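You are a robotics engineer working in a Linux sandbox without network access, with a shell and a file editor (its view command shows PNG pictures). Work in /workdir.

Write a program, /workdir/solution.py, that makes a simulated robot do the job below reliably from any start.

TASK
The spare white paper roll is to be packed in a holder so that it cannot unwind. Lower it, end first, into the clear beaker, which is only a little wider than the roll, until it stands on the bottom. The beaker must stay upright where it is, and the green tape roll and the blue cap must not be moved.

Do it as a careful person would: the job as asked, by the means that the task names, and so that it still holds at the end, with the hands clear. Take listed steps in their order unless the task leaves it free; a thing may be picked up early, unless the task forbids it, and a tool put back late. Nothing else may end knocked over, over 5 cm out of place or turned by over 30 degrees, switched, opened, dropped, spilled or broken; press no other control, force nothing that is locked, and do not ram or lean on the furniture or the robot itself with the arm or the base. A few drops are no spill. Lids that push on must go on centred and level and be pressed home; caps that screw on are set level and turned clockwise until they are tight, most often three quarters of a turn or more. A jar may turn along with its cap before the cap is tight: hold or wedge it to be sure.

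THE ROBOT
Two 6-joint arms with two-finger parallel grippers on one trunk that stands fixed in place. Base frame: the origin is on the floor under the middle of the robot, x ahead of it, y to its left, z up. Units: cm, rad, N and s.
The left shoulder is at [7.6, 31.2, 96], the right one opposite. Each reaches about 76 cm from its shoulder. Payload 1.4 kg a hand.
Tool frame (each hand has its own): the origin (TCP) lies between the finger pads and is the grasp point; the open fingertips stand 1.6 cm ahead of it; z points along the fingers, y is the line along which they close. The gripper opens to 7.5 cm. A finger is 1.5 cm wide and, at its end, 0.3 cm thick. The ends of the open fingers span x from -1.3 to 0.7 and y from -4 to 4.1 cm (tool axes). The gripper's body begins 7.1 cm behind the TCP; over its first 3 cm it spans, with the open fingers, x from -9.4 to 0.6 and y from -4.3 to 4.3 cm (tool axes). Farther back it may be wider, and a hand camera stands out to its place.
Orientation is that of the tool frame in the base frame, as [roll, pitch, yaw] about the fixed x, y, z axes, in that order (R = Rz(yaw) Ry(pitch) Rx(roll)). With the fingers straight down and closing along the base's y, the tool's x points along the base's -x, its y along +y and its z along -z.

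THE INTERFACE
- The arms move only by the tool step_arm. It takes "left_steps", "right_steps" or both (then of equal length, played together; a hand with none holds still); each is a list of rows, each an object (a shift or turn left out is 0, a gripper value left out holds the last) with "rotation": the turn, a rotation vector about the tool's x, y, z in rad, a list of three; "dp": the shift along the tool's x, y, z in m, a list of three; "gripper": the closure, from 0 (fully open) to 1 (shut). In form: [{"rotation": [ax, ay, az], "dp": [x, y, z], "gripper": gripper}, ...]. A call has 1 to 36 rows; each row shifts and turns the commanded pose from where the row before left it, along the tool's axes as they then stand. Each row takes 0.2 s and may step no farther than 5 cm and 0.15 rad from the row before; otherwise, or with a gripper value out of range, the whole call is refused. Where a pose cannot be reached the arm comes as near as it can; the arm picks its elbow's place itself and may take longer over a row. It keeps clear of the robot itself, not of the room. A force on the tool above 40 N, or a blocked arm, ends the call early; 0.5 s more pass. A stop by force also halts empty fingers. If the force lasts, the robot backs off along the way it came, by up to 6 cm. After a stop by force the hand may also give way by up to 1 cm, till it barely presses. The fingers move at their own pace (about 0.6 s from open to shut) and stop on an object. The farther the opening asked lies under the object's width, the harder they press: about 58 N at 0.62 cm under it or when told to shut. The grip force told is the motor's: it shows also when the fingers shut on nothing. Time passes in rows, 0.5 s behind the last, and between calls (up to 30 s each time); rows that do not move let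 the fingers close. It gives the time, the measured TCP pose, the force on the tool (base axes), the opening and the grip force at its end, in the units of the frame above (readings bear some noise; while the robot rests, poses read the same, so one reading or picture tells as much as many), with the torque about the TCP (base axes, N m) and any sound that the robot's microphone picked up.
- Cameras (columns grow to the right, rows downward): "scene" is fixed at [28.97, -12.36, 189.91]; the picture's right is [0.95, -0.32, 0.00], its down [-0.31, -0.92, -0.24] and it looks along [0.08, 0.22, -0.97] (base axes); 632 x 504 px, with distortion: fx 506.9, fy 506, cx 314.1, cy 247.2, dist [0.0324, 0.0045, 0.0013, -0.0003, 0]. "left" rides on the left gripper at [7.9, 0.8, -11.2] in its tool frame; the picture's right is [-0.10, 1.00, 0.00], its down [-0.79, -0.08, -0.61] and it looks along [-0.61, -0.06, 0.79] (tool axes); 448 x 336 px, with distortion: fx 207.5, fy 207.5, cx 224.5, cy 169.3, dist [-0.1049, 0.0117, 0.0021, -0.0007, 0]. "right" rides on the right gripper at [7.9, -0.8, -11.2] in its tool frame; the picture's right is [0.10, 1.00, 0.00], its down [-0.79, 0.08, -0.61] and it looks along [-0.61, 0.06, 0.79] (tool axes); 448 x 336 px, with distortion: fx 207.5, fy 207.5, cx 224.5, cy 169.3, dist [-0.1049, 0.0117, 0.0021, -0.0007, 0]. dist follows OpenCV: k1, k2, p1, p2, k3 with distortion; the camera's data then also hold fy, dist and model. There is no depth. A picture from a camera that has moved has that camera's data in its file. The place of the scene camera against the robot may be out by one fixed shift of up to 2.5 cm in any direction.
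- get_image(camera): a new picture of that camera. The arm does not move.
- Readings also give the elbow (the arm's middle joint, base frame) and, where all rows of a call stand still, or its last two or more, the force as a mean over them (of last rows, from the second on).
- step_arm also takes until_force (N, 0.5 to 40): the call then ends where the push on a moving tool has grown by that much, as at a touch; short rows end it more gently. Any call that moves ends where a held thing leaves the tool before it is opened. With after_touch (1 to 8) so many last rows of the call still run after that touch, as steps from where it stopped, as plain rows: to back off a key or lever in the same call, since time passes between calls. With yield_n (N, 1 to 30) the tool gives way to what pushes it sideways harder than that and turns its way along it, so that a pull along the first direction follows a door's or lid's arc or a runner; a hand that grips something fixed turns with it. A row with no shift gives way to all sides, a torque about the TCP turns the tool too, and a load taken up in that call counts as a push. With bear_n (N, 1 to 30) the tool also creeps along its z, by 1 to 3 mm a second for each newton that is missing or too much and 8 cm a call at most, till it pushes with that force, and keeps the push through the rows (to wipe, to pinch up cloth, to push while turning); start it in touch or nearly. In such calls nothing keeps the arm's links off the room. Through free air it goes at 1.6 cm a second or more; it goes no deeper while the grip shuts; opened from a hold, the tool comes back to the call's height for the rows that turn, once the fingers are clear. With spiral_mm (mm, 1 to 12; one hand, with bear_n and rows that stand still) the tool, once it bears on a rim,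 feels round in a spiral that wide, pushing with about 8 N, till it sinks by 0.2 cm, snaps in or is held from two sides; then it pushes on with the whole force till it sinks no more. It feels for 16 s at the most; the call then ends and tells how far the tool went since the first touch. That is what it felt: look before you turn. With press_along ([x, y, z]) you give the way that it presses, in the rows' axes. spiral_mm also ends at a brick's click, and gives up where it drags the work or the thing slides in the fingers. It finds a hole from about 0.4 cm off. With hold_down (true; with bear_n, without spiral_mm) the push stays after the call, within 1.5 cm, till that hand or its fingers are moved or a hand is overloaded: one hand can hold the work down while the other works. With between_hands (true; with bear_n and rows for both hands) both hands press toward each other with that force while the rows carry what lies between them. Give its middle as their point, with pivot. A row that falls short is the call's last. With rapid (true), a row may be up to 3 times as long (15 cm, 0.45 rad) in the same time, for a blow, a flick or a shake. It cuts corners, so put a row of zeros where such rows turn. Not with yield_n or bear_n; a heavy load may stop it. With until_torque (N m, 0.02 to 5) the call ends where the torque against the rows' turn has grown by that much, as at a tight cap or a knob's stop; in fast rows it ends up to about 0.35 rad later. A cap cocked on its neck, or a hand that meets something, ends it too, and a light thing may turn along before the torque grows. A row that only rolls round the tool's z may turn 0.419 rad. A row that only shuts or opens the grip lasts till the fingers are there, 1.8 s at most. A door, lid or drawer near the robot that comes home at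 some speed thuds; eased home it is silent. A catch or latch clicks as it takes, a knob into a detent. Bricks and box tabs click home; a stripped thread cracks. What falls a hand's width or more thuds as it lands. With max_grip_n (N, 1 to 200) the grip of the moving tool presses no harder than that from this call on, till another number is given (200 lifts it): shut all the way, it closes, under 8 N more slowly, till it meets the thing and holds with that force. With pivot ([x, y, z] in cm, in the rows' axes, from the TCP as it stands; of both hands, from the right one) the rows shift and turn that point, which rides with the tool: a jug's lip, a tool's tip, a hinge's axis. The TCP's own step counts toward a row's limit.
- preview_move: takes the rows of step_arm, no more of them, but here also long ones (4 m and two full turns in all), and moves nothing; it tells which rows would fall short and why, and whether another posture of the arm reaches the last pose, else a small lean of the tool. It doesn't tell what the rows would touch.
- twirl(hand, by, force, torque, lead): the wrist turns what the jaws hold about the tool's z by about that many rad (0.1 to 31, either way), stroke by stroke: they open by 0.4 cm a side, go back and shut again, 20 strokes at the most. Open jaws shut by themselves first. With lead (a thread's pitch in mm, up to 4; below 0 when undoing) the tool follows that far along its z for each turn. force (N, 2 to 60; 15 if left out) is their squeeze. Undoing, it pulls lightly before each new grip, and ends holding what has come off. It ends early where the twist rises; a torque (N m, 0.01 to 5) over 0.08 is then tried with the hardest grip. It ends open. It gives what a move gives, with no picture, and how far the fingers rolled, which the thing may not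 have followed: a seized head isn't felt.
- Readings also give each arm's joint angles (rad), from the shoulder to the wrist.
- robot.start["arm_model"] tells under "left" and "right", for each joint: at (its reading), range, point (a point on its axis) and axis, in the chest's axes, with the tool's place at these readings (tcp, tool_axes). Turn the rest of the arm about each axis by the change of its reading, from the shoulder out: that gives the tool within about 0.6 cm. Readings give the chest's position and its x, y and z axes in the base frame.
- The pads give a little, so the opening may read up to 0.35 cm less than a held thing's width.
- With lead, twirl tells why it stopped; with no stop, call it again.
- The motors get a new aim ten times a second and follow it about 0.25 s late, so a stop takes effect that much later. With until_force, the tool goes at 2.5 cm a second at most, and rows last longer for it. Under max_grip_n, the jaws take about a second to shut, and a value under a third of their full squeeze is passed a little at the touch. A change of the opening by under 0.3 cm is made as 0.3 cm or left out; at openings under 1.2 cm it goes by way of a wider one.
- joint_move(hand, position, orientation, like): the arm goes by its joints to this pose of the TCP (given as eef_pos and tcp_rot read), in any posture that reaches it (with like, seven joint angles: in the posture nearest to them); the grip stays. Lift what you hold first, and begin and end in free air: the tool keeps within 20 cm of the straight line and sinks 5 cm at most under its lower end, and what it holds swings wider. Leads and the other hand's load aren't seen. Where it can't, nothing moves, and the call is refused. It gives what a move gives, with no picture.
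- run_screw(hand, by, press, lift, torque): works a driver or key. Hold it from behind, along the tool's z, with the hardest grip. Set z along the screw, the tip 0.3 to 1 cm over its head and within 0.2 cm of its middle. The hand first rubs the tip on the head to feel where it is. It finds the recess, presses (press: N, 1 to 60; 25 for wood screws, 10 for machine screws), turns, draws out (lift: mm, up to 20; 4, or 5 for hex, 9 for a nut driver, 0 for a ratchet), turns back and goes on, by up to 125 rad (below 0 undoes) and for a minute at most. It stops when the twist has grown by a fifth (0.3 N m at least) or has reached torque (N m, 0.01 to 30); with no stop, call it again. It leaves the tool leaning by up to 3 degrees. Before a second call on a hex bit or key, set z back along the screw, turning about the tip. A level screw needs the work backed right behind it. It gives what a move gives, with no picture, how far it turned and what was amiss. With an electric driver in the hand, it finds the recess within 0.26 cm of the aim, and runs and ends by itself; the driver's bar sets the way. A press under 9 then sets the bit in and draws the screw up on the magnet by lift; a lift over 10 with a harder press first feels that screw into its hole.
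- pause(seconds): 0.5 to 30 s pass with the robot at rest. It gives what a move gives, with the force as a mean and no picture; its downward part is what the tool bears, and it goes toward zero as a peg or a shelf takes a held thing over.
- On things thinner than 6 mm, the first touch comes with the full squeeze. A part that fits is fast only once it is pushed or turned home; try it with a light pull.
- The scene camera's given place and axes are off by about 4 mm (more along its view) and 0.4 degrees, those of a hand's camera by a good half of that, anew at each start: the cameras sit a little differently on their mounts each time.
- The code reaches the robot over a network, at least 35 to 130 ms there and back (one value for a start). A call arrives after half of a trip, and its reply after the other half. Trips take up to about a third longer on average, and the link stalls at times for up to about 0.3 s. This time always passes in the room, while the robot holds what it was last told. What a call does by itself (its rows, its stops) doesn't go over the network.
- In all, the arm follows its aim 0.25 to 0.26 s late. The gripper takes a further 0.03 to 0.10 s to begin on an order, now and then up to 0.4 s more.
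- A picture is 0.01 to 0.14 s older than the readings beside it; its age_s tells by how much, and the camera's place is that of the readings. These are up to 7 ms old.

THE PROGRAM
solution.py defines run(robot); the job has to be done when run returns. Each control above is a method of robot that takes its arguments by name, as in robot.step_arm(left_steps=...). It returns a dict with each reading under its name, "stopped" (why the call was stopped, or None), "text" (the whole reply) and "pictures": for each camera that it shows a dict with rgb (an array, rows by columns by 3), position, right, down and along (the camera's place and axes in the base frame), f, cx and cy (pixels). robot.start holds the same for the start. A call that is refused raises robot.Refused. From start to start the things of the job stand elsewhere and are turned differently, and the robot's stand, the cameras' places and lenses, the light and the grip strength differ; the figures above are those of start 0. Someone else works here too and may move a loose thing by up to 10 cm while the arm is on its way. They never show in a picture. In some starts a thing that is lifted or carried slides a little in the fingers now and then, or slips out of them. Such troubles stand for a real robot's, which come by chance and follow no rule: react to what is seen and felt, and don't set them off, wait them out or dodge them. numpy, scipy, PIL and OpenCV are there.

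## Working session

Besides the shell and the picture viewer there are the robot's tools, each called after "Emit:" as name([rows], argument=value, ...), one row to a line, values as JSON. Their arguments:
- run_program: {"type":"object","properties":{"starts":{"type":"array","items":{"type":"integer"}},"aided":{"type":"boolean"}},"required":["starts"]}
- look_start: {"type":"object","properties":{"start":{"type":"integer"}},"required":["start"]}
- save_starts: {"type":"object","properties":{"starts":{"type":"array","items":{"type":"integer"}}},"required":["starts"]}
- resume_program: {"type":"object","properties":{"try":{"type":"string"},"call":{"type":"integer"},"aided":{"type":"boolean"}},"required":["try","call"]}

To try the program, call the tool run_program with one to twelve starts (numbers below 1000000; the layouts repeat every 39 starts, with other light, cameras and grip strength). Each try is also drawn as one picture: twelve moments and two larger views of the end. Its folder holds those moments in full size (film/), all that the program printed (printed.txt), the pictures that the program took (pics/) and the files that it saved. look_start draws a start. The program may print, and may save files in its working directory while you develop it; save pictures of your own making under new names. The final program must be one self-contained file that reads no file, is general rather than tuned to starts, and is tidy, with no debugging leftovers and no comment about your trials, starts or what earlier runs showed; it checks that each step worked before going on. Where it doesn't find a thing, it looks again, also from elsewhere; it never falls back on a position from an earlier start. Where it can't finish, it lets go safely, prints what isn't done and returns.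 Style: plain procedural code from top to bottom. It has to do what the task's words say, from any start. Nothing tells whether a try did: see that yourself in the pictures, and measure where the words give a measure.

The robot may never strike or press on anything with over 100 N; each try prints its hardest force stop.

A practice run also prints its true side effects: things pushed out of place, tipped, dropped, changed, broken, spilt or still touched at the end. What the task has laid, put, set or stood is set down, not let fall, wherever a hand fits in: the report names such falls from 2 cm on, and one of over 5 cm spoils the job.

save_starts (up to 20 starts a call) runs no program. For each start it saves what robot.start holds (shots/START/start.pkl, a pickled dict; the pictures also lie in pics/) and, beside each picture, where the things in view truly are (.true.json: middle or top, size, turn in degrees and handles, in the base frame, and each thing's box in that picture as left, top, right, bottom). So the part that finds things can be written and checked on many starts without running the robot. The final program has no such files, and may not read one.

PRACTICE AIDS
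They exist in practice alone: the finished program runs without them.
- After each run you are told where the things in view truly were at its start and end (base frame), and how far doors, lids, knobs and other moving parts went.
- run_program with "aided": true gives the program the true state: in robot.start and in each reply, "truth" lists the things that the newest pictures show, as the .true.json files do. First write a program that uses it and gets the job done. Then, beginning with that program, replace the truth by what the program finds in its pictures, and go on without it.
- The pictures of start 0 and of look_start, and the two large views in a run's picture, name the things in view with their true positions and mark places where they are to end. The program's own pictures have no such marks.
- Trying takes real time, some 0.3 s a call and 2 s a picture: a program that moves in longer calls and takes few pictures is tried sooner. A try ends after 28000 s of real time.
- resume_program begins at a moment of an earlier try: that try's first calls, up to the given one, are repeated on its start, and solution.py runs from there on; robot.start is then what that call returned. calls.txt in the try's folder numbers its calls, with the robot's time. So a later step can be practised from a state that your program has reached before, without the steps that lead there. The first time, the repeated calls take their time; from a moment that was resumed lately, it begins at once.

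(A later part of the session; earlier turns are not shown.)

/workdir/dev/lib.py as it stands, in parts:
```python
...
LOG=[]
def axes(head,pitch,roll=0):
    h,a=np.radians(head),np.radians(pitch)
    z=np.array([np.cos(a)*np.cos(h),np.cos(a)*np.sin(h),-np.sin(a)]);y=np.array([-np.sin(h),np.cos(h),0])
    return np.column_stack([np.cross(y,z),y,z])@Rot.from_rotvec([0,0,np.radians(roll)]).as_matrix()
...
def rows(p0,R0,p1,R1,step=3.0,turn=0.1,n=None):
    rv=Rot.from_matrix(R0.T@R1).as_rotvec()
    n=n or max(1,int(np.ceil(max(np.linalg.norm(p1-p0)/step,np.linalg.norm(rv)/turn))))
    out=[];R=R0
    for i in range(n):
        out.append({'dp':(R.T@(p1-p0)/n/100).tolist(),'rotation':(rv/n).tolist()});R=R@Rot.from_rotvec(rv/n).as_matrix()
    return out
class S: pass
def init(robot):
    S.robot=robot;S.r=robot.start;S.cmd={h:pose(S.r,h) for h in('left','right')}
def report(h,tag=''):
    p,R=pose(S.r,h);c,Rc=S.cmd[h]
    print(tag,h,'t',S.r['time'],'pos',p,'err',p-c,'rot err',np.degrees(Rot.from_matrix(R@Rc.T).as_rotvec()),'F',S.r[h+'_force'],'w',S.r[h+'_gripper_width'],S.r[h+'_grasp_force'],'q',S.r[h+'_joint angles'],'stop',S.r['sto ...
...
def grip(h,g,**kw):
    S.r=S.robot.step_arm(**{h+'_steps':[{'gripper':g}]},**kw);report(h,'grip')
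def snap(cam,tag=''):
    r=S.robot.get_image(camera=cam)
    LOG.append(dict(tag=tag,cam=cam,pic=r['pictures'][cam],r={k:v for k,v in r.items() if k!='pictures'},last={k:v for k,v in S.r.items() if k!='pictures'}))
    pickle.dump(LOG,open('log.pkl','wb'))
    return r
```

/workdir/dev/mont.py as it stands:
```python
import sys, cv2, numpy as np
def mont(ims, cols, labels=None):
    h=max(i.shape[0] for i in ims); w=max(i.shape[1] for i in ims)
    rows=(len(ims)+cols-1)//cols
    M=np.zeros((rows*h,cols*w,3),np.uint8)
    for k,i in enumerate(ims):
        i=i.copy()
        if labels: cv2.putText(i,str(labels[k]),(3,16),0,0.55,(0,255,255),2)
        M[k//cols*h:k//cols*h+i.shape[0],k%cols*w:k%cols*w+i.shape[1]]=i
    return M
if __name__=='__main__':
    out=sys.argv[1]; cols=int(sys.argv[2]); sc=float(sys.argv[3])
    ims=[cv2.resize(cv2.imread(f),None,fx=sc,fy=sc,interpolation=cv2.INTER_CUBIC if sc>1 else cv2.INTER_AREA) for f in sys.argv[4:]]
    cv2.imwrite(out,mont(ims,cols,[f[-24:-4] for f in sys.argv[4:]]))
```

Emit:
run_program(starts=[14], aided=true)

```text
start 14: the program ran to its end; ended at 39 s after 35 calls; force stops 0; side effects: none; picture: runs/003_start14/film.png
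truly, at the start (base frame, cm): paper roll middle [59.8, 20.6, 92.8], turned 103.0 degrees; lab beaker middle [80.3, -8.6, 94.7], turned -115.0 degrees; insulating tape middle [80.6, 25.4, 90.9], turned 169.0 degrees; cap middle [68.5, 21.5, 91.3], turned -90.0 degrees
truly, at the end (base frame, cm): paper roll middle [59.8, 20.6, 92.8], turned 103.0 degrees; lab beaker middle [80.3, -8.6, 94.7], turned -115.0 degrees; insulating tape middle [80.6, 25.4, 90.9], turned 169.0 degrees; cap middle [68.5, 21.5, 91.3], turned -90.0 degrees
.32 -1.06  3.71] F [-2.2, 8.5, 0.1] w 5.37 0.1 q [0.791, 0.206, 0.0, 1.574, 0.337, 1.871, 0.143] stop None
grip left t 16.4 pos [ 43.87  -3.82 106.76] err [ 0.59  1.96 -1.68] rot err [ 0.29 -0.61  1.78] F [-3.3, 5.1, 0.2] w 0.0 32.5 q [0.806, 0.206, 0.0, 1.574, 0.33, 1.847, 0.152] stop None
grip left t 17.8 pos [ 44.69  -2.52 106.65] err [ 1.41  3.26 -1.79] rot err [ 1.49 -0.83  4.05] F [1.2, 6.4, 1.4] w 5.4 0.1 q [0.784, 0.206, 0.0, 1.574, 0.34, 1.873, 0.145] stop None
 left t 18.6 pos [ 44.7   -2.51 106.66] err [ 1.42  3.27 -1.78] rot err [-67.94  35.24  48.17] F [-0.7, 8.7, -0.8] w 5.4 0.0 q [0.784, 0.206, 0.0, 1.573, 0.34, 1.873, 0.141] stop None
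 left t 23.5 pos [ 43.9   -4.81 105.67] err [ 0.62  0.97 -2.77] rot err [-15.76   9.85  10.81] F [2.7, -1.8, -0.2] w 5.46 0.0 q [0.723, 0.11, 0.0, 1.927, 0.079, 1.74, 2.047] stop None
 left t 27.5 pos [ 44.67  -3.38 106.63] err [ 1.39  2.4  -1.81] rot err [-16.91   8.18  13.86] F [-3.0, 7.7, -2.2] w 5.43 0.1 q [0.75, 0.188, 0.0, 1.62, 0.29, 1.815, 0.518] stop None
 left t 30.6 pos [ 33.8   29.38 100.96] err [ -6.2   -0.62 -11.04] rot err [-16.69   8.83  11.19] F [2.6, 0.3, 1.5] w 5.46 0.1 q [-0.11, -0.396, 0.0, 2.121, 0.782, 1.414, 0.25] stop None
 right t 33.3 pos [ 59.82 -19.8  109.95] err [-0.18  0.2  -2.05] rot err [ 0.05 -0.27  0.5 ] F [-3.0, -0.4, 1.5] w 7.5 0.2 q [0.143, 0.185, 0.0, 1.939, -0.559, 1.424, 0.0] stop None
 right t 35.1 pos [ 73.13 -10.7  106.34] err [-0.14 -0.04 -1.66] rot err [ 0.43 -0.8   0.21] F [-12.4, -5.3, -1.3] w 7.5 0.1 q [0.279, 0.798, 0.0, 1.176, -0.419, 1.567, 0.003] stop None
 right t 35.9 pos [ 76.04  -9.81 106.26] err [-0.12  0.02 -1.74] rot err [ 0.44 -0.79  0.27] F [-14.2, -4.7, -2.5] w 7.5 0.0 q [0.279, 0.956, 0.0, 0.888, -0.29, 1.567, 0.003] stop None
 right t 36.6 pos [ 77.98  -9.22 106.2 ] err [-0.1   0.05 -1.8 ] rot err [ 0.44 -0.79  0.33] F [-15.4, -4.5, -2.6] w 7.5 0.1 q [0.279, 1.121, 0.0, 0.581, -0.145, 1.567, 0.003] stop None
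 right t 37.4 pos [ 78.74  -9.01 106.16] err [-0.3  -0.01 -1.84] rot err [ 0.39 -0.69  0.27] F [-0.4, -1.2, 0.0] w 7.5 0.1 q [0.279, 1.258, 0.0, 0.305, -0.009, 1.567, 0.003] stop None
 right t 38.2 pos [ 78.72  -9.   106.18] err [-1.28 -0.28 -1.82] rot err [ 0.4  -0.68  0.16] F [-4.5, -1.0, 0.0] w 7.5 0.1 q [0.281, 1.26, 0.0, 0.304, -0.007, 1.567, 0.003] stop None
 right t 38.9 pos [ 78.76  -8.97 105.55] err [-2.2  -0.53 -2.45] rot err [ 0.21 -0.04  0.33] F [1.0, -0.6, 0.3] w 7.5 0.1 q [0.281, 1.288, 0.0, 0.26, 0.021, 1.567, 0.003] stop None
```

```bash
cd /workdir; ls -R runs/003_start14 | head -60; cat runs/003_start14/printed.txt | cut -c1-260; cat runs/003_start14/calls.txt | cut -c1-200 | head -20
```

```text
runs/003_start14:
calls.txt
film
film.png
log.pkl
pics
printed.txt
solution.py

runs/003_start14/film:
00_0s.png
01_6s.png
02_12s.png
03_12s.png
04_18s.png
05_19s.png
06_19s.png
07_24s.png
08_31s.png
09_36s.png
10_39s.png
11_39s.png

runs/003_start14/pics:
000_left.json
000_left.png
000_right.json
000_right.png
000_scene.json
000_scene.png
009_right.json
009_right.png
010_scene.json
010_scene.png
011_left.json
011_left.png
013_right.json
013_right.png
015_right.json
015_right.png
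016_left.json
016_left.png
018_right.json
018_right.png
019_left.json
019_left.png
023_right.json
023_right.png
024_scene.json
024_scene.png
026_right.json
026_right.png
027_scene.json
027_scene.png
039_right.json
039_right.png
040_scene.json
040_scene.png
 left t 1.8 pos [ 29.84  24.67 103.35] err [-0.03  0.05 -2.65] rot err [-0.06 -0.17  0.06] F [-2.8, -0.1, -3.1] w 7.5 0.0 q [0.19, 0.073, 0.0, 1.536, 1.529, 1.578, 0.192] stop None
 right t 3.6 pos [ 30.73 -29.69 103.46] err [ 0.08  0.14 -2.54] rot err [ 0.17 -0.23  0.06] F [0.0, -1.1, -0.8] w 7.5 0.0 q [0.009, 0.084, 0.0, 1.52, 1.529, 1.564, -0.002] stop None
dict_keys(['stopped', 'text', 'time', 'left_eef_pos', 'left_tcp_rot', 'left_force', 'left_ft_torque', 'left_gripper_width', 'left_grasp_force', 'left_joint angles', 'left_elbow', 'right_eef_pos', 'right_tcp_rot', 'right_force', 'right_ft_torque', 'right_grippe
time: 3.6
left_eef_pos: [29.85, 24.67, 103.35]
left_tcp_rot: [3.136, 0.005, -3.14]
left_force: [-2.9, 0.0, -2.1]
left_ft_torque: [0.04, -0.02, -0.01]
left_gripper_width: 7.5
left_grasp_force: 0.1
left_joint angles: [0.19, 0.073, 0.0, 1.534, 1.529, 1.578, 0.192]
left_elbow: [9.89, 29.29, 122.31]
right_eef_pos: [30.73, -29.69, 103.46]
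right_tcp_rot: [3.134, 0.01, -3.133]
right_force: [0.0, -1.1, -0.8]
right_ft_torque: [0.0, 0.02, 0.01]
right_gripper_width: 7.5
right_grasp_force: 0.0
right_joint angles: [0.009, 0.084, 0.0, 1.52, 1.529, 1.564, -0.002]
right_elbow: [10.2, -29.99, 122.3]
right hand out of reach, approached as far as the arm can: row 6 (row 6: joint 4 at its end (1 is at the shoulder); short by 2.5 cm and 0.0 rad)
right joints allow a turn about the tool's z of: [2.094, -2.094]
chest position: [0.0, 0.01, 96.02]
chest axes: [[1.0, 0.0, 0.0], [0.0, 1.0, 0.0], [0.0, 0.0, 1.0]]
dict_keys([])
zero left t 4.5 pos [ 29.85  24.67 103.35] err [-0.02  0.05 -2.65] rot err [-0.06 -0.17  0.06] F [-2.9, 1.2, -2.4] w 7.5 0.0 q [0.19, 0.073, 0.0, 1.534, 1.529, 1.578, 0.192] stop None
zero left t 5.5 pos [ 29.85  24.67 103.36] err [-0.02  0.05 -2.64] rot err [-0.06 -0.17  0.06] F [-3.4, 1.4, -2.9] w 7.5 0.1 q [0.19, 0.073, 0.0, 1.534, 1.529, 1.578, 0.192] stop None
 right t 9.1 pos [ 41.88  -8.28 115.14] err [-0.12 -0.28 -2.86] rot err [-0.17  0.86 -0.58] F [-2.9, -0.4, -3.4] w 7.5 0.1 q [0.361, 0.024, 0.0, 1.401, 0.798, 0.997, -0.379] stop None
 left t 12.1 pos [ 48.03  10.43 112.04] err [ 0.03  0.43 -1.96] rot err [-0.13 -0.24  0.82] F [-0.6, 0.1, 2.5] w 7.5 0.2 q [0.41, 0.04, 0.0, 1.555, 0.496, 1.484, -0.051] stop None
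dict_keys(['stopped', 'text', 'taken', 'truth', 'pictures'])
taken
 left t 14.1 pos [ 44.91  -2.02 106.81] err [ 1.63  3.76 -1.63] rot err [ 1.36 -1.21  4.49] F [-2.4, 12.0, -1.8] w 7.44 0.1 q [0.775, 0.197, 0.0, 1.583, 0.333, 1.873, 0.141] stop None
grip left t 15.1 pos [ 44.55  -2.78 106.74] err [ 1.27  3.   -1.7 ] rot err [ 1.32 -1.06  3.71] F [-2.2, 8.5, 0.1] w 5.37 0.1 q [0.791, 0.206, 0.0, 1.574, 0.337, 1.871, 0.143] stop None
grip left t 16.4 pos [ 43.87  -3.82 106.76] err [ 0.59  1.96 -1.68] rot err [ 0.29 -0.61  1.78] F [-3.3, 5.1, 0.2] w 0.0 32.5 q [0.806, 0.206, 0.0, 1.574, 0.33, 1.847, 0.152] stop None
grip left t 17.8 pos [ 44.69  -2.52 106.65] err [ 1.41  3.26 -1.79] rot err [ 1.49 -0.83  4.05] F [1.2, 6.4, 1.4] w 5.4 0.1 q [0.784, 0.206, 0.0, 1.574, 0.34, 1.873, 0.145] stop None
 left t 18.6 pos [ 44.7   -2.51 106.66] err [ 1.42  3.27 -1.78] rot err [-67.94  35.24  48.17] F [-0.7, 8.7, -0.8] w 5.4 0.0 q [0.784, 0.206, 0.0, 1.573, 0.34, 1.873, 0.141] stop None
 left t 23.5 pos [ 43.9   -4.81 105.67] err [ 0.62  0.97 -2.77] rot err [-15.76   9.85  10.81] F [2.7, -1.8, -0.2] w 5.46 0.0 q [0.723, 0.11, 0.0, 1.927, 0.079, 1.74, 2.047] stop None
 left t 27.5 pos [ 44.67  -3.38 106.63] err [ 1.39  2.4  -1.81] rot err [-16.91   8.18  13.86] F [-3.0, 7.7, -2.2] w 5.43 0.1 q [0.75, 0.188, 0.0, 1.62, 0.29, 1.815, 0.518] stop None
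 left t 30.6 pos [ 33.8   29.38 100.96] err [ -6.2   -0.62 -11.04] rot err [-16.69   8.83  11.19] F [2.6, 0.3, 1.5] w 5.46 0.1 q [-0.11, -0.396, 0.0, 2.121, 0.782, 1.414, 0.25] stop None
 right t 33.3 pos [ 59.82 -19.8  109.95] err [-0.18  0.2  -2.05] rot err [ 0.05 -0.27  0.5 ] F [-3.0, -0.4, 1.5] w 7.5 0.2 q [0.143, 0.185, 0.0, 1.939, -0.559, 1.424, 0.0] stop None
 right t 35.1 pos [ 73.13 -10.7  106.34] err [-0.14 -0.04 -1.66] rot err [ 0.43 -0.8   0.21] F [-12.4, -5.3, -1.3] w 7.5 0.1 q [0.279, 0.798, 0.0, 1.176, -0.419, 1.567, 0.003] stop None
 right t 35.9 pos [ 76.04  -9.81 106.26] err [-0.12  0.02 -1.74] rot err [ 0.44 -0.79  0.27] F [-14.2, -4.7, -2.5] w 7.5 0.0 q [0.279, 0.956, 0.0, 0.888, -0.29, 1.567, 0.003] stop None
 right t 36.6 pos [ 77.98  -9.22 106.2 ] err [-0.1   0.05 -1.8 ] rot err [ 0.44 -0.79  0.33] F [-15.4, -4.5, -2.6] w 7.5 0.1 q [0.279, 1.121, 0.0, 0.581, -0.145, 1.567, 0.003] stop None
 right t 37.4 pos [ 78.74  -9.01 106.16] err [-0.3  -0.01 -1.84] rot err [ 0.39 -0.69  0.27] F [-0.4, -1.2, 0.0] w 7.5 0.1 q [0.279, 1.258, 0.0, 0.305, -0.009, 1.567, 0.003] stop None
 right t 38.2 pos [ 78.72  -9.   106.18] err [-1.28 -0.28 -1.82] rot err [ 0.4  -0.68  0.16] F [-4.5, -1.0, 0.0] w 7.5 0.1 q [0.281, 1.26, 0.0, 0.304, -0.007, 1.567, 0.003] stop None
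 right t 38.9 pos [ 78.76  -8.97 105.55] err [-2.2  -0.53 -2.45] rot err [ 0.21 -0.04  0.33] F [1.0, -0.6, 0.3] w 7.5 0.1 q [0.281, 1.288, 0.0, 0.26, 0.021, 1.567, 0.003] stop None
1 1.8 s step_arm
2 3.6 s step_arm
3 4.5 s step_arm
4 5.5 s step_arm
5 9.1 s step_arm
6 12.1 s step_arm
7 12.1 s get_image
8 12.2 s get_image
9 12.3 s get_image
10 14.1 s step_arm
11 14.1 s get_image
12 15.1 s step_arm
13 15.2 s get_image
14 15.3 s get_image
15 16.4 s step_arm
16 16.5 s get_image
17 16.6 s get_image
18 17.8 s step_arm
19 18.6 s step_arm
20 18.6 s get_image
```

View /workdir/runs/003_start14/film.png

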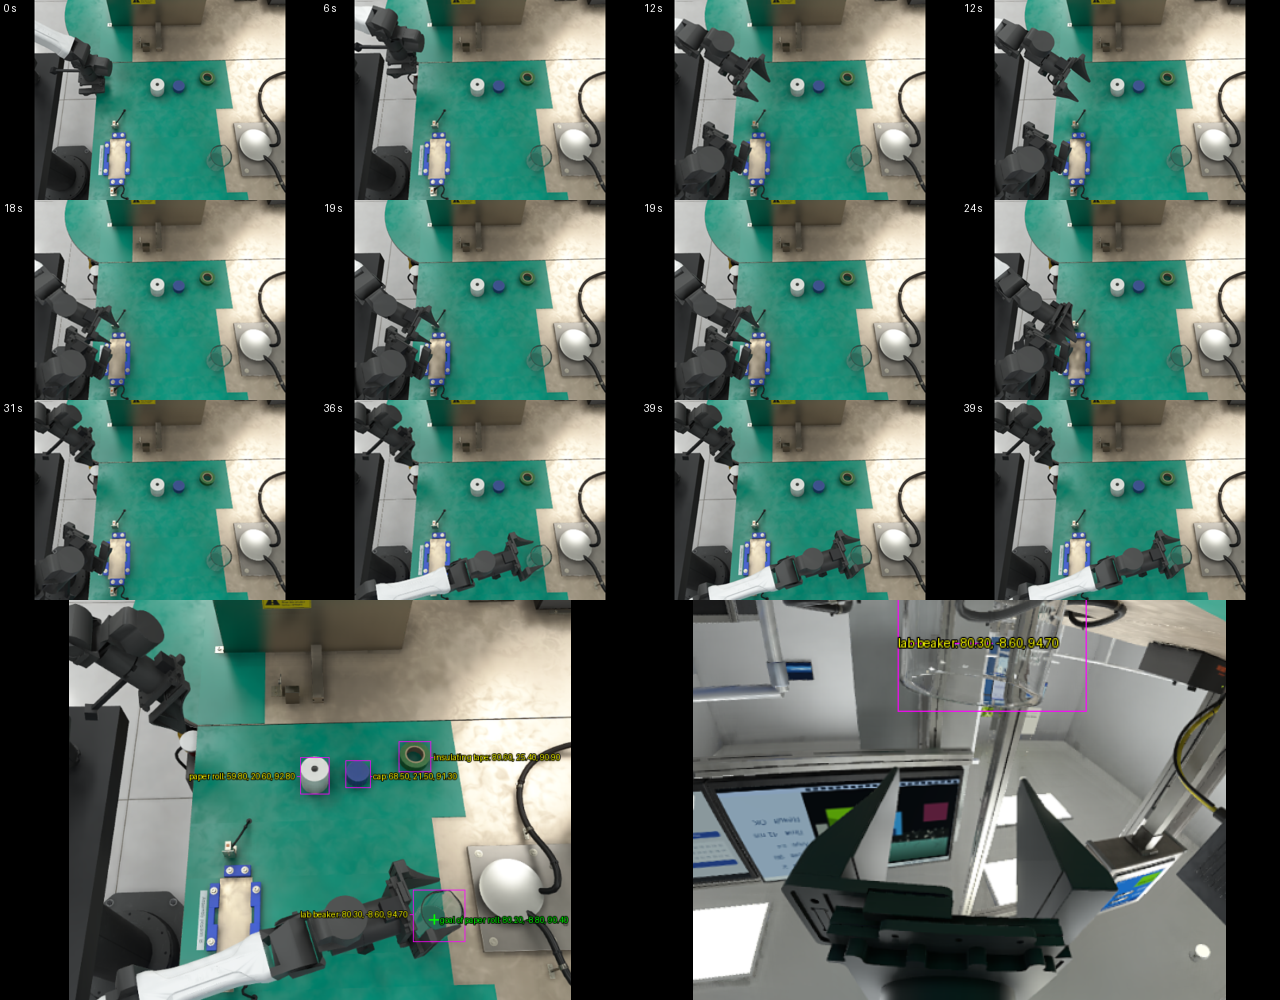

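```bash
cd /workdir; python3 dev/mont.py dev/m.png 2 2 runs/003_start14/pics/{009_right,011_left,015_right,018_right,023_right,026_right}.png
```

```text
(no output)
```

View /workdir/dev/m.png

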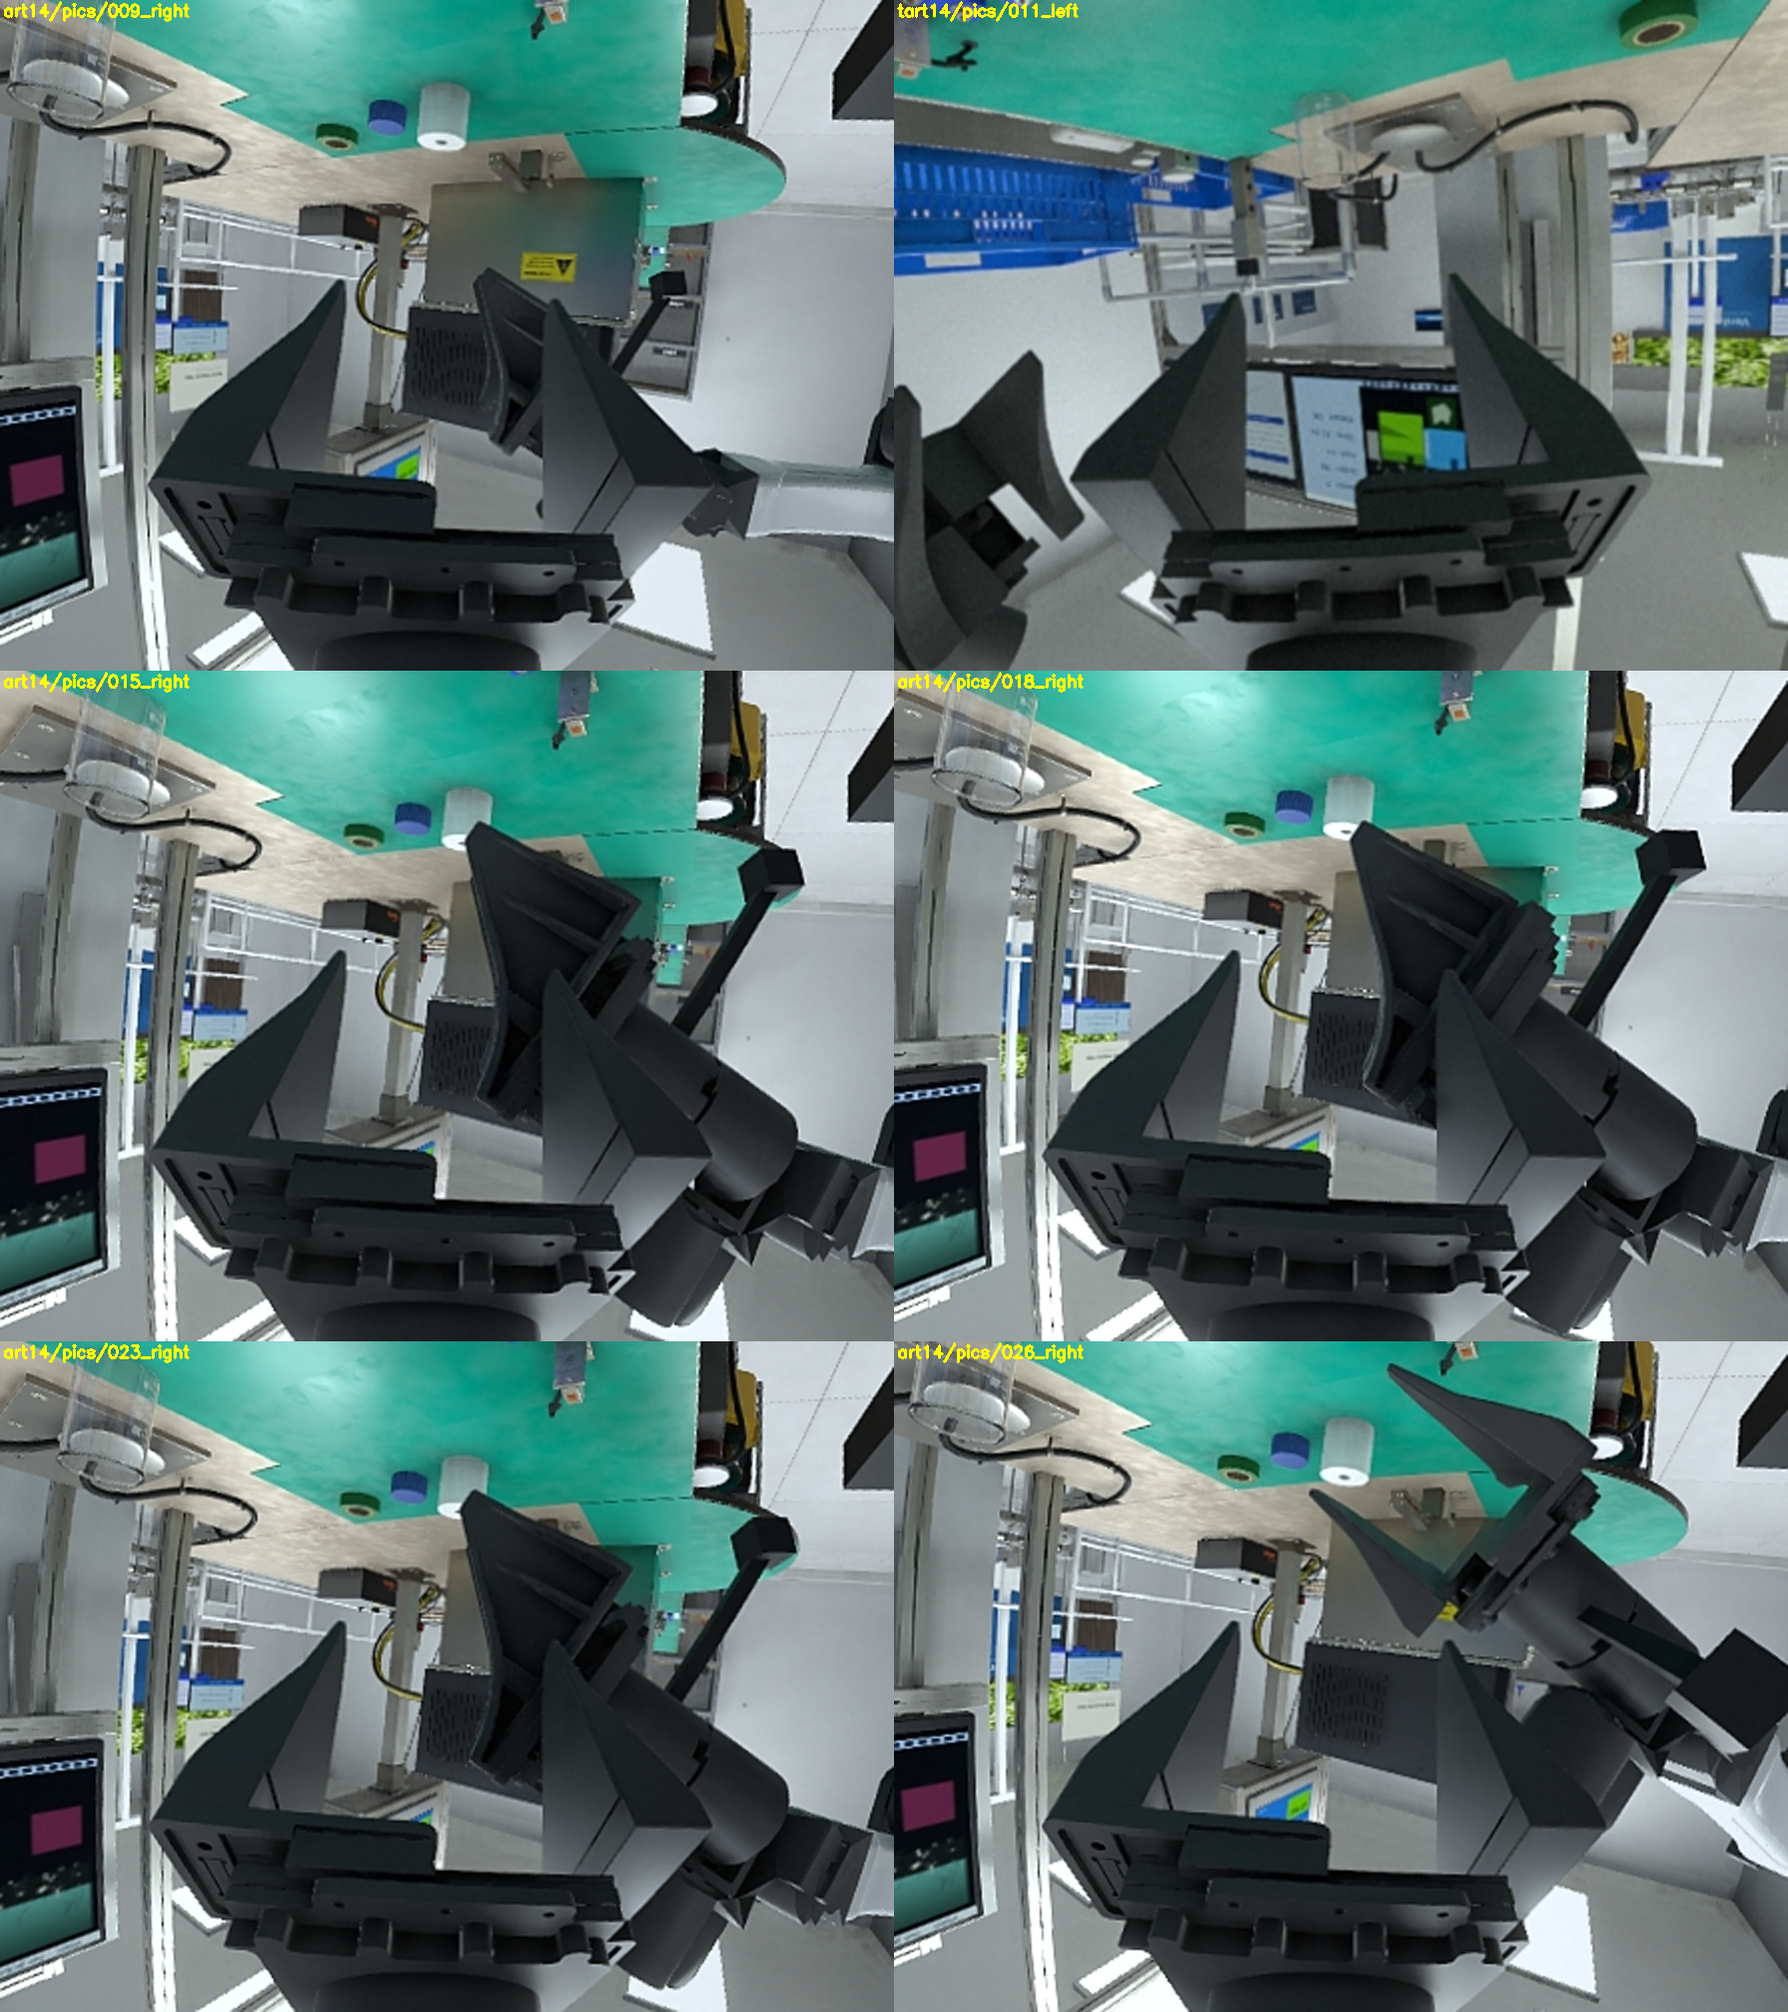

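```bash
cd /workdir; cat > dev/geo.py <<'E'
import numpy as np, cv2, pickle
from scipy.spatial.transform import Rotation as Rot
def K(c): return np.array([[c['f'],0,c['cx']],[0,c.get('fy',c['f']),c['cy']],[0,0,1.]])
def rays(c,uv):
    n=cv2.undistortPointsIter(np.array(uv,float).reshape(-1,1,2),K(c),np.array(c['dist'],float),None,None,(3,30,1e-9)).reshape(-1,2)
    return n[:,:1]*c['right']+n[:,1:]*c['down']+c['along']
def proj(c,P):
    Q=(np.array(P,float).reshape(-1,3)-c['position'])@np.array([c['right'],c['down'],c['along']]).T
    return cv2.projectPoints(Q,np.zeros(3),np.zeros(3),K(c),np.array(c['dist'],float))[0].reshape(-1,2)
def pose(r,h): return np.array(r[h+'_eef_pos'],float),Rot.from_euler('xyz',r[h+'_tcp_rot']).as_matrix()
def intool(c,p,R):
    d=dict(c);d['position']=R.T@(c['position']-p)
    for k in('right','down','along'): d[k]=R.T@c[k]
    return d
E
cat > dev/f1.py <<'E'
import sys;sys.path.insert(0,'dev')
from geo import *
L=pickle.load(open('runs/003_start14/log.pkl','rb'))
for i,l in enumerate(L): print(i,l['cam'],l['last']['left_gripper_width'],l['r'].get('truth'))
def ortho(c,f,u,v,s=60):
    U,V=np.meshgrid(np.arange(u[0],u[1],1/s),np.arange(v[0],v[1],1/s))
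    uv=proj(c,f(U.ravel(),V.ravel())).reshape(*U.shape,2).astype(np.float32)
    im=cv2.remap(c['rgb'][...,::-1],uv[...,0],uv[...,1],cv2.INTER_CUBIC)
    im=(255*(im/255.)**0.6).astype(np.uint8)
    for a in range(int(u[0]),int(u[1])+1):
        x=int((a-u[0])*s);cv2.line(im,(x,0),(x,9999),(0,0,255) if a==0 else (0,160,160),1);cv2.putText(im,str(a),(x+2,12),0,.45,(0,255,255),1)
    for a in range(int(v[0]),int(v[1])+1):
        x=int((a-v[0])*s);cv2.line(im,(0,x),(9999,x),(0,0,255) if a==0 else (0,160,160),1);cv2.putText(im,str(a),(2,x+12),0,.45,(0,255,255),1)
    return im
l=L[0];c=intool(l['pic'],*pose(l['last'],'right'));print({k:c[k] for k in('position','right','down','along')})
a=ortho(c,lambda u,v:np.c_[0.6+0*u,u,v],(-7,7),(-8,3))
b=ortho(c,lambda u,v:np.c_[u,-3.75+0*u,v],(-8,2),(-8,3))
l=L[4];c=intool(l['pic'],*pose(l['last'],'left'));print(c['position'])
d=ortho(c,lambda u,v:np.c_[u,-2.9+0*u,v],(-10,10),(-14,4),36)
cv2.imwrite('dev/m.png',np.hstack([a,b]));cv2.imwrite('dev/m2.png',d)
E
python3 dev/f1.py | cut -c1-700
```

```text
0 right 7.5 [{'name': 'paper roll', 'centre': [59.8, 20.6, 92.8], 'size': [5.5, 5.5, 5.7], 'yaw': 103.0, 'tilt': 0, 'foot_top_z': [90.0, 95.7]}, {'name': 'lab beaker', 'centre': [80.3, -8.6, 94.7], 'size': [7.5, 7.1, 9.5], 'yaw': -115.0, 'tilt': 0, 'foot_top_z': [90.0, 99.5]}, {'name': 'insulating tape', 'centre': [80.6, 25.4, 90.9], 'size': [6.2, 6.2, 1.9], 'yaw': 169.0, 'tilt': 0, 'foot_top_z': [90.0, 91.9]}, {'name': 'cap', 'centre': [68.5, 21.5, 91.3], 'size': [4.7, 4.7, 2.6], 'yaw': -90.0, 'tilt': 0, 'foot_top_z': [90.0, 92.6]}]
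1 scene 7.5 [{'name': 'paper roll', 'centre': [59.8, 20.6, 92.8], 'size': [5.5, 5.5, 5.7], 'yaw': 103.0, 'tilt': 0, 'foot_top_z': [90.0, 95.7]}, {'name': 'lab beaker', 'centre': [80.3, -8.6, 94.7], 'size': [7.5, 7.1, 9.5], 'yaw': -115.0, 'tilt': 0, 'foot_top_z': [90.0, 99.5]}, {'name': 'insulating tape', 'centre': [80.6, 25.4, 90.9], 'size': [6.2, 6.2, 1.9], 'yaw': 169.0, 'tilt': 0, 'foot_top_z': [90.0, 91.9]}, {'name': 'cap', 'centre': [68.5, 21.5, 91.3], 'size': [4.7, 4.7, 2.6], 'yaw': -90.0, 'tilt': 0, 'foot_top_z': [90.0, 92.6]}]
2 left 7.5 [{'name': 'paper roll', 'centre': [59.8, 20.6, 92.8], 'size': [5.5, 5.5, 5.7], 'yaw': 103.0, 'tilt': 0, 'foot_top_z': [90.0, 95.7]}, {'name': 'lab beaker', 'centre': [80.3, -8.6, 94.7], 'size': [7.5, 7.1, 9.5], 'yaw': -115.0, 'tilt': 0, 'foot_top_z': [90.0, 99.5]}, {'name': 'insulating tape', 'centre': [80.6, 25.4, 90.9], 'size': [6.2, 6.2, 1.9], 'yaw': 169.0, 'tilt': 0, 'foot_top_z': [90.0, 91.9]}, {'name': 'cap', 'centre': [68.5, 21.5, 91.3], 'size': [4.7, 4.7, 2.6], 'yaw': -90.0, 'tilt': 0, 'foot_top_z': [90.0, 92.6]}]
3 right 7.44 [{'name': 'paper roll', 'centre': [59.8, 20.6, 92.8], 'size': [5.5, 5.5, 5.7], 'yaw': 103.0, 'tilt': 0, 'foot_top_z': [90.0, 95.7]}, {'name': 'lab beaker', 'centre': [80.3, -8.6, 94.7], 'size': [7.5, 7.1, 9.5], 'yaw': -115.0, 'tilt': 0, 'foot_top_z': [90.0, 99.5]}, {'name': 'insulating tape', 'centre': [80.6, 25.4, 90.9], 'size': [6.2, 6.2, 1.9], 'yaw': 169.0, 'tilt': 0, 'foot_top_z': [90.0, 91.9]}, {'name': 'cap', 'centre': [68.5, 21.5, 91.3], 'size': [4.7, 4.7, 2.6], 'yaw': -90.0, 'tilt': 0, 'foot_top_z': [90.0, 92.6]}]
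4 right 5.37 [{'name': 'paper roll', 'centre': [59.8, 20.6, 92.8], 'size': [5.5, 5.5, 5.7], 'yaw': 103.0, 'tilt': 0, 'foot_top_z': [90.0, 95.7]}, {'name': 'lab beaker', 'centre': [80.3, -8.6, 94.7], 'size': [7.5, 7.1, 9.5], 'yaw': -115.0, 'tilt': 0, 'foot_top_z': [90.0, 99.5]}, {'name': 'insulating tape', 'centre': [80.6, 25.4, 90.9], 'size': [6.2, 6.2, 1.9], 'yaw': 169.0, 'tilt': 0, 'foot_top_z': [90.0, 91.9]}, {'name': 'cap', 'centre': [68.5, 21.5, 91.3], 'size': [4.7, 4.7, 2.6], 'yaw': -90.0, 'tilt': 0, 'foot_top_z': [90.0, 92.6]}]
5 left 5.37 [{'name': 'paper roll', 'centre': [59.8, 20.6, 92.8], 'size': [5.5, 5.5, 5.7], 'yaw': 103.0, 'tilt': 0, 'foot_top_z': [90.0, 95.7]}, {'name': 'lab beaker', 'centre': [80.3, -8.6, 94.7], 'size': [7.5, 7.1, 9.5], 'yaw': -115.0, 'tilt': 0, 'foot_top_z': [90.0, 99.5]}, {'name': 'insulating tape', 'centre': [80.6, 25.4, 90.9], 'size': [6.2, 6.2, 1.9], 'yaw': 169.0, 'tilt': 0, 'foot_top_z': [90.0, 91.9]}, {'name': 'cap', 'centre': [68.5, 21.5, 91.3], 'size': [4.7, 4.7, 2.6], 'yaw': -90.0, 'tilt': 0, 'foot_top_z': [90.0, 92.6]}]
6 right 0.0 [{'name': 'paper roll', 'centre': [59.8, 20.6, 92.8], 'size': [5.5, 5.5, 5.7], 'yaw': 103.0, 'tilt': 0, 'foot_top_z': [90.0, 95.7]}, {'name': 'lab beaker', 'centre': [80.3, -8.6, 94.7], 'size': [7.5, 7.1, 9.5], 'yaw': -115.0, 'tilt': 0, 'foot_top_z': [90.0, 99.5]}, {'name': 'insulating tape', 'centre': [80.6, 25.4, 90.9], 'size': [6.2, 6.2, 1.9], 'yaw': 169.0, 'tilt': 0, 'foot_top_z': [90.0, 91.9]}, {'name': 'cap', 'centre': [68.5, 21.5, 91.3], 'size': [4.7, 4.7, 2.6], 'yaw': -90.0, 'tilt': 0, 'foot_top_z': [90.0, 92.6]}]
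7 left 0.0 [{'name': 'paper roll', 'centre': [59.8, 20.6, 92.8], 'size': [5.5, 5.5, 5.7], 'yaw': 103.0, 'tilt': 0, 'foot_top_z': [90.0, 95.7]}, {'name': 'lab beaker', 'centre': [80.3, -8.6, 94.7], 'size': [7.5, 7.1, 9.5], 'yaw': -115.0, 'tilt': 0, 'foot_top_z': [90.0, 99.5]}, {'name': 'insulating tape', 'centre': [80.6, 25.4, 90.9], 'size': [6.2, 6.2, 1.9], 'yaw': 169.0, 'tilt': 0, 'foot_top_z': [90.0, 91.9]}, {'name': 'cap', 'centre': [68.5, 21.5, 91.3], 'size': [4.7, 4.7, 2.6], 'yaw': -90.0, 'tilt': 0, 'foot_top_z': [90.0, 92.6]}]
8 right 5.4 [{'name': 'paper roll', 'centre': [59.8, 20.6, 92.8], 'size': [5.5, 5.5, 5.7], 'yaw': 103.0, 'tilt': 0, 'foot_top_z': [90.0, 95.7]}, {'name': 'lab beaker', 'centre': [80.3, -8.6, 94.7], 'size': [7.5, 7.1, 9.5], 'yaw': -115.0, 'tilt': 0, 'foot_top_z': [90.0, 99.5]}, {'name': 'insulating tape', 'centre': [80.6, 25.4, 90.9], 'size': [6.2, 6.2, 1.9], 'yaw': 169.0, 'tilt': 0, 'foot_top_z': [90.0, 91.9]}, {'name': 'cap', 'centre': [68.5, 21.5, 91.3], 'size': [4.7, 4.7, 2.6], 'yaw': -90.0, 'tilt': 0, 'foot_top_z': [90.0, 92.6]}]
9 scene 5.4 [{'name': 'paper roll', 'centre': [59.8, 20.6, 92.8], 'size': [5.5, 5.5, 5.7], 'yaw': 103.0, 'tilt': 0, 'foot_top_z': [90.0, 95.7]}, {'name': 'lab beaker', 'centre': [80.3, -8.6, 94.7], 'size': [7.5, 7.1, 9.5], 'yaw': -115.0, 'tilt': 0, 'foot_top_z': [90.0, 99.5]}, {'name': 'insulating tape', 'centre': [80.6, 25.4, 90.9], 'size': [6.2, 6.2, 1.9], 'yaw': 169.0, 'tilt': 0, 'foot_top_z': [90.0, 91.9]}, {'name': 'cap', 'centre': [68.5, 21.5, 91.3], 'size': [4.7, 4.7, 2.6], 'yaw': -90.0, 'tilt': 0, 'foot_top_z': [90.0, 92.6]}]
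10 right 5.46 [{'name': 'paper roll', 'centre': [59.8, 20.6, 92.8], 'size': [5.5, 5.5, 5.7], 'yaw': 103.0, 'tilt': 0, 'foot_top_z': [90.0, 95.7]}, {'name': 'lab beaker', 'centre': [80.3, -8.6, 94.7], 'size': [7.5, 7.1, 9.5], 'yaw': -115.0, 'tilt': 0, 'foot_top_z': [90.0, 99.5]}, {'name': 'insulating tape', 'centre': [80.6, 25.4, 90.9], 'size': [6.2, 6.2, 1.9], 'yaw': 169.0, 'tilt': 0, 'foot_top_z': [90.0, 91.9]}, {'name': 'cap', 'centre': [68.5, 21.5, 91.3], 'size': [4.7, 4.7, 2.6], 'yaw': -90.0, 'tilt': 0, 'foot_top_z': [90.0, 92.6]}]
11 scene 5.46 [{'name': 'paper roll', 'centre': [59.8, 20.6, 92.8], 'size': [5.5, 5.5, 5.7], 'yaw': 103.0, 'tilt': 0, 'foot_top_z': [90.0, 95.7]}, {'name': 'lab beaker', 'centre': [80.3, -8.6, 94.7], 'size': [7.5, 7.1, 9.5], 'yaw': -115.0, 'tilt': 0, 'foot_top_z': [90.0, 99.5]}, {'name': 'insulating tape', 'centre': [80.6, 25.4, 90.9], 'size': [6.2, 6.2, 1.9], 'yaw': 169.0, 'tilt': 0, 'foot_top_z': [90.0, 91.9]}, {'name': 'cap', 'centre': [68.5, 21.5, 91.3], 'size': [4.7, 4.7, 2.6], 'yaw': -90.0, 'tilt': 0, 'foot_top_z': [90.0, 92.6]}]
12 right 5.46 [{'name': 'paper roll', 'centre': [59.8, 20.6, 92.8], 'size': [5.5, 5.5, 5.7], 'yaw': 103.0, 'tilt': 0, 'foot_top_z': [90.0, 95.7]}, {'name': 'lab beaker', 'centre': [80.3, -8.6, 94.7], 'size': [7.5, 7.1, 9.5], 'yaw': -115.0, 'tilt': 0, 'foot_top_z': [90.0, 99.5]}, {'name': 'insulating tape', 'centre': [80.6, 25.4, 90.9], 'size': [6.2, 6.2, 1.9], 'yaw': 169.0, 'tilt': 0, 'foot_top_z': [90.0, 91.9]}, {'name': 'cap', 'centre': [68.5, 21.5, 91.3], 'size': [4.7, 4.7, 2.6], 'yaw': -90.0, 'tilt': 0, 'foot_top_z': [90.0, 92.6]}]
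13 scene 5.46 [{'name': 'paper roll', 'centre': [59.8, 20.6, 92.8], 'size': [5.5, 5.5, 5.7], 'yaw': 103.0, 'tilt': 0, 'foot_top_z': [90.0, 95.7]}, {'name': 'lab beaker', 'centre': [80.3, -8.6, 94.7], 'size': [7.5, 7.1, 9.5], 'yaw': -115.0, 'tilt': 0, 'foot_top_z': [90.0, 99.5]}, {'name': 'insulating tape', 'centre': [80.6, 25.4, 90.9], 'size': [6.2, 6.2, 1.9], 'yaw': 169.0, 'tilt': 0, 'foot_top_z': [90.0, 91.9]}, {'name': 'cap', 'centre': [68.5, 21.5, 91.3], 'size': [4.7, 4.7, 2.6], 'yaw': -90.0, 'tilt': 0, 'foot_top_z': [90.0, 92.6]}]
{'position': array([  8.05251083,  -0.75310016, -11.16805755]), 'right': array([ 9.82012736e-02,  9.95137895e-01, -1.99111539e-04]), 'down': array([-0.78723118,  0.07755658, -0.61177653]), 'along': array([-0.60884443,  0.06021092,  0.79094674])}
[ -6.70740644 -20.80218898  -3.67523233]
```

View /workdir/dev/m.png

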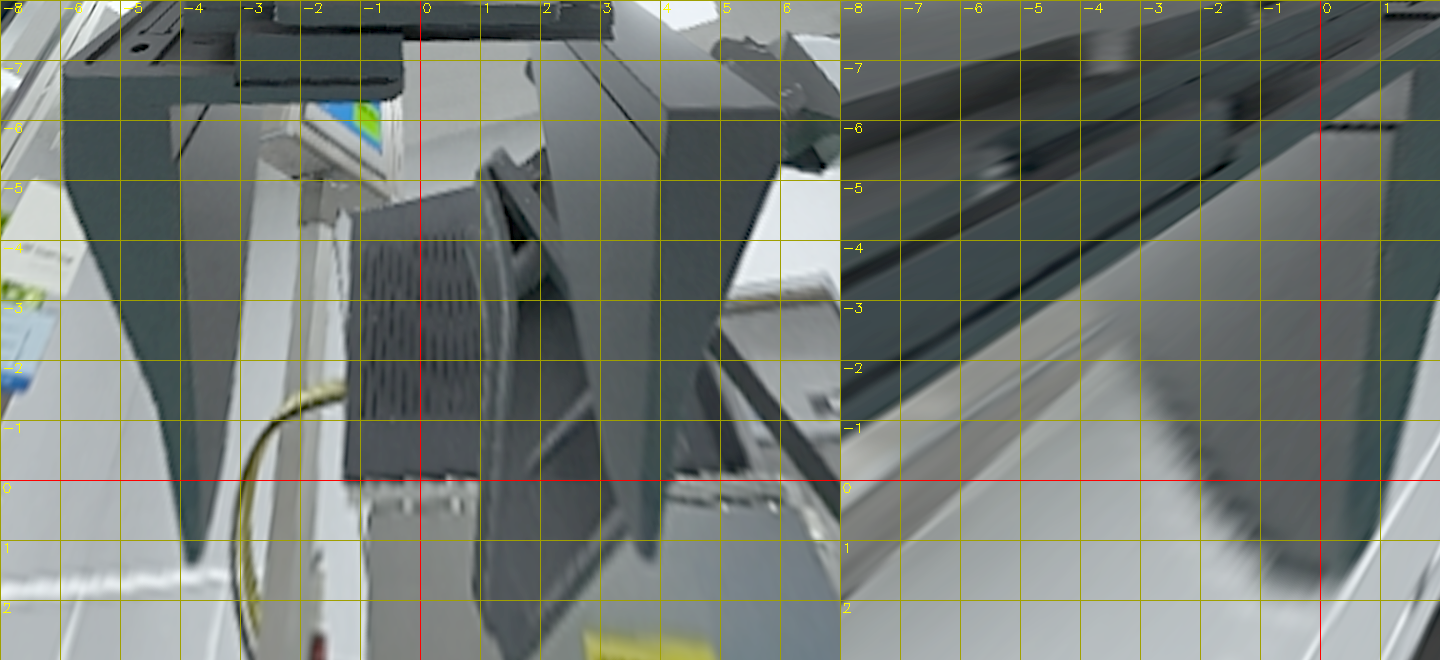

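View /workdir/dev/m2.png

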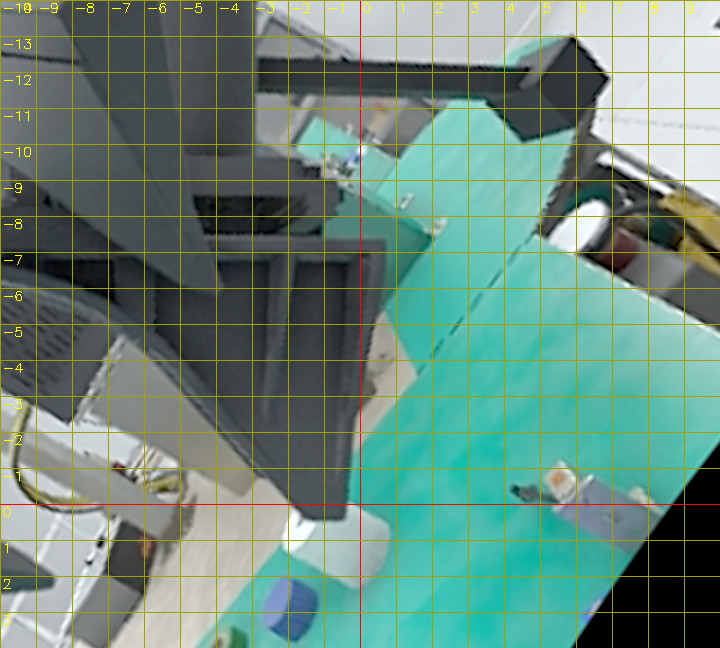

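```bash
cd /workdir; cat >> dev/lib.py <<'E'
def rel(h,p,R,step=3.0,turn=0.1,quiet=False,**kw):
    p0,R0=pose(S.r,h);rs=rows(p0,R0,np.array(p,float),R,step,turn)
    for i in range(0,len(rs),36): S.r=S.robot.step_arm(**{h+'_steps':rs[i:i+36]},**kw)
    S.cmd[h]=(np.array(p,float),R)
    if not quiet: report(h)
    for l in S.r['text'].split('\n'):
        if 'reach' in l: print('   ',l)
def servo(h,p,R,n=3,**kw):
    for i in range(n):
        rel(h,p,R,quiet=i<n-1,**kw)
def shift(h,d,**kw):
    p0,R0=pose(S.r,h);rel(h,p0+d,R0,quiet=True,**kw);return pose(S.r,h)[0]-p0
def thing(r,name):
    return [t for t in r['truth'] if t['name']==name][0]
BASE={'left':np.array([6,30.]),'right':np.array([6,-30.])}
def head(h,p): d=np.array(p[:2])-BASE[h];return np.degrees(np.arctan2(d[1],d[0]))
E
cat > dev/e2.py <<'E'
def run(robot):
    init(robot);h='left'
    roll=np.array(thing(S.r,'paper roll')['centre']);bk=np.array(thing(S.r,'lab beaker')['centre'])
    p,R=pose(S.r,h);rel(h,[p[0],p[1],102],R)
    al=30
    R=axes(head(h,roll),al);f=R[:,1]@np.array([[0,-1,0],[1,0,0],[0,0,0]])
    G=np.array([0,0,0.6]);top=np.array([*roll[:2],95.7-0.6])
    rel(h,top-R@G-6*f+[0,0,12],axes(head(h,roll),45));snap(h,'far')
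    servo(h,top-R@G-5*f+[0,0,5],R);snap(h,'pre')
    for d in ([0,0,-.2],[0,0,.2],[.2,0,0],[-.2,0,0],[0,.2,0],[0,-.2,0]):
        print(d,[shift(h,d).round(2).tolist() for i in range(7)])
    servo(h,top-R@G+[0,0,3],R);snap(h,'above')
    servo(h,top-R@G,R);snap(h,'at');snap('scene')
    grip(h,1);snap(h,'held')
    def show(tag,cam='scene'):
        r=snap(cam,tag);t=thing(r,'paper roll');p,R=pose(S.r,h)
        print('   ',tag,'roll',t['centre'],'tilt',t['tilt'],'yaw',t['yaw'],'in tool',R.T@(t['centre']-p))
    show('held')
    shift(h,[0,0,3]);show('lift',h)
    shift(h,[0,0,10]);show('lift',h)
    t=thing(snap(h),'paper roll');p,R=pose(S.r,h);C=R.T@(t['centre']-p)
    R=axes(head(h,bk),al);f=R[:,1]@np.array([[0,-1,0],[1,0,0],[0,0,0]])
    c=np.array([*bk[:2],99.5+2.85])
    servo(h,c-R@C-10*f+[0,0,5],R);show('back10',h)
    servo(h,c-R@C-5*f+[0,0,3],R);show('back5',h)
    servo(h,c-R@C+[0,0,2],R);show('over2',h);show('over2')
    for dz in (1,1,0,-1,-2,-3,-4,-4.5):
        t=thing(LOG[-1]['r'],'paper roll')
        shift(h,c+[0,0,dz]-t['centre']);report(h);show('dz%s'%dz,h)
    show('low');print(thing(LOG[-1]['r'],'lab beaker'))
    grip(h,0.18);show('released',h);print(S.r['text'])
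    shift(h,[0,0,4]);show('up',h);shift(h,-12*f+[0,0,4]);show('end',h);show('end')
E
cat dev/lib.py dev/e2.py > solution.py
```

```text
(no output)
```

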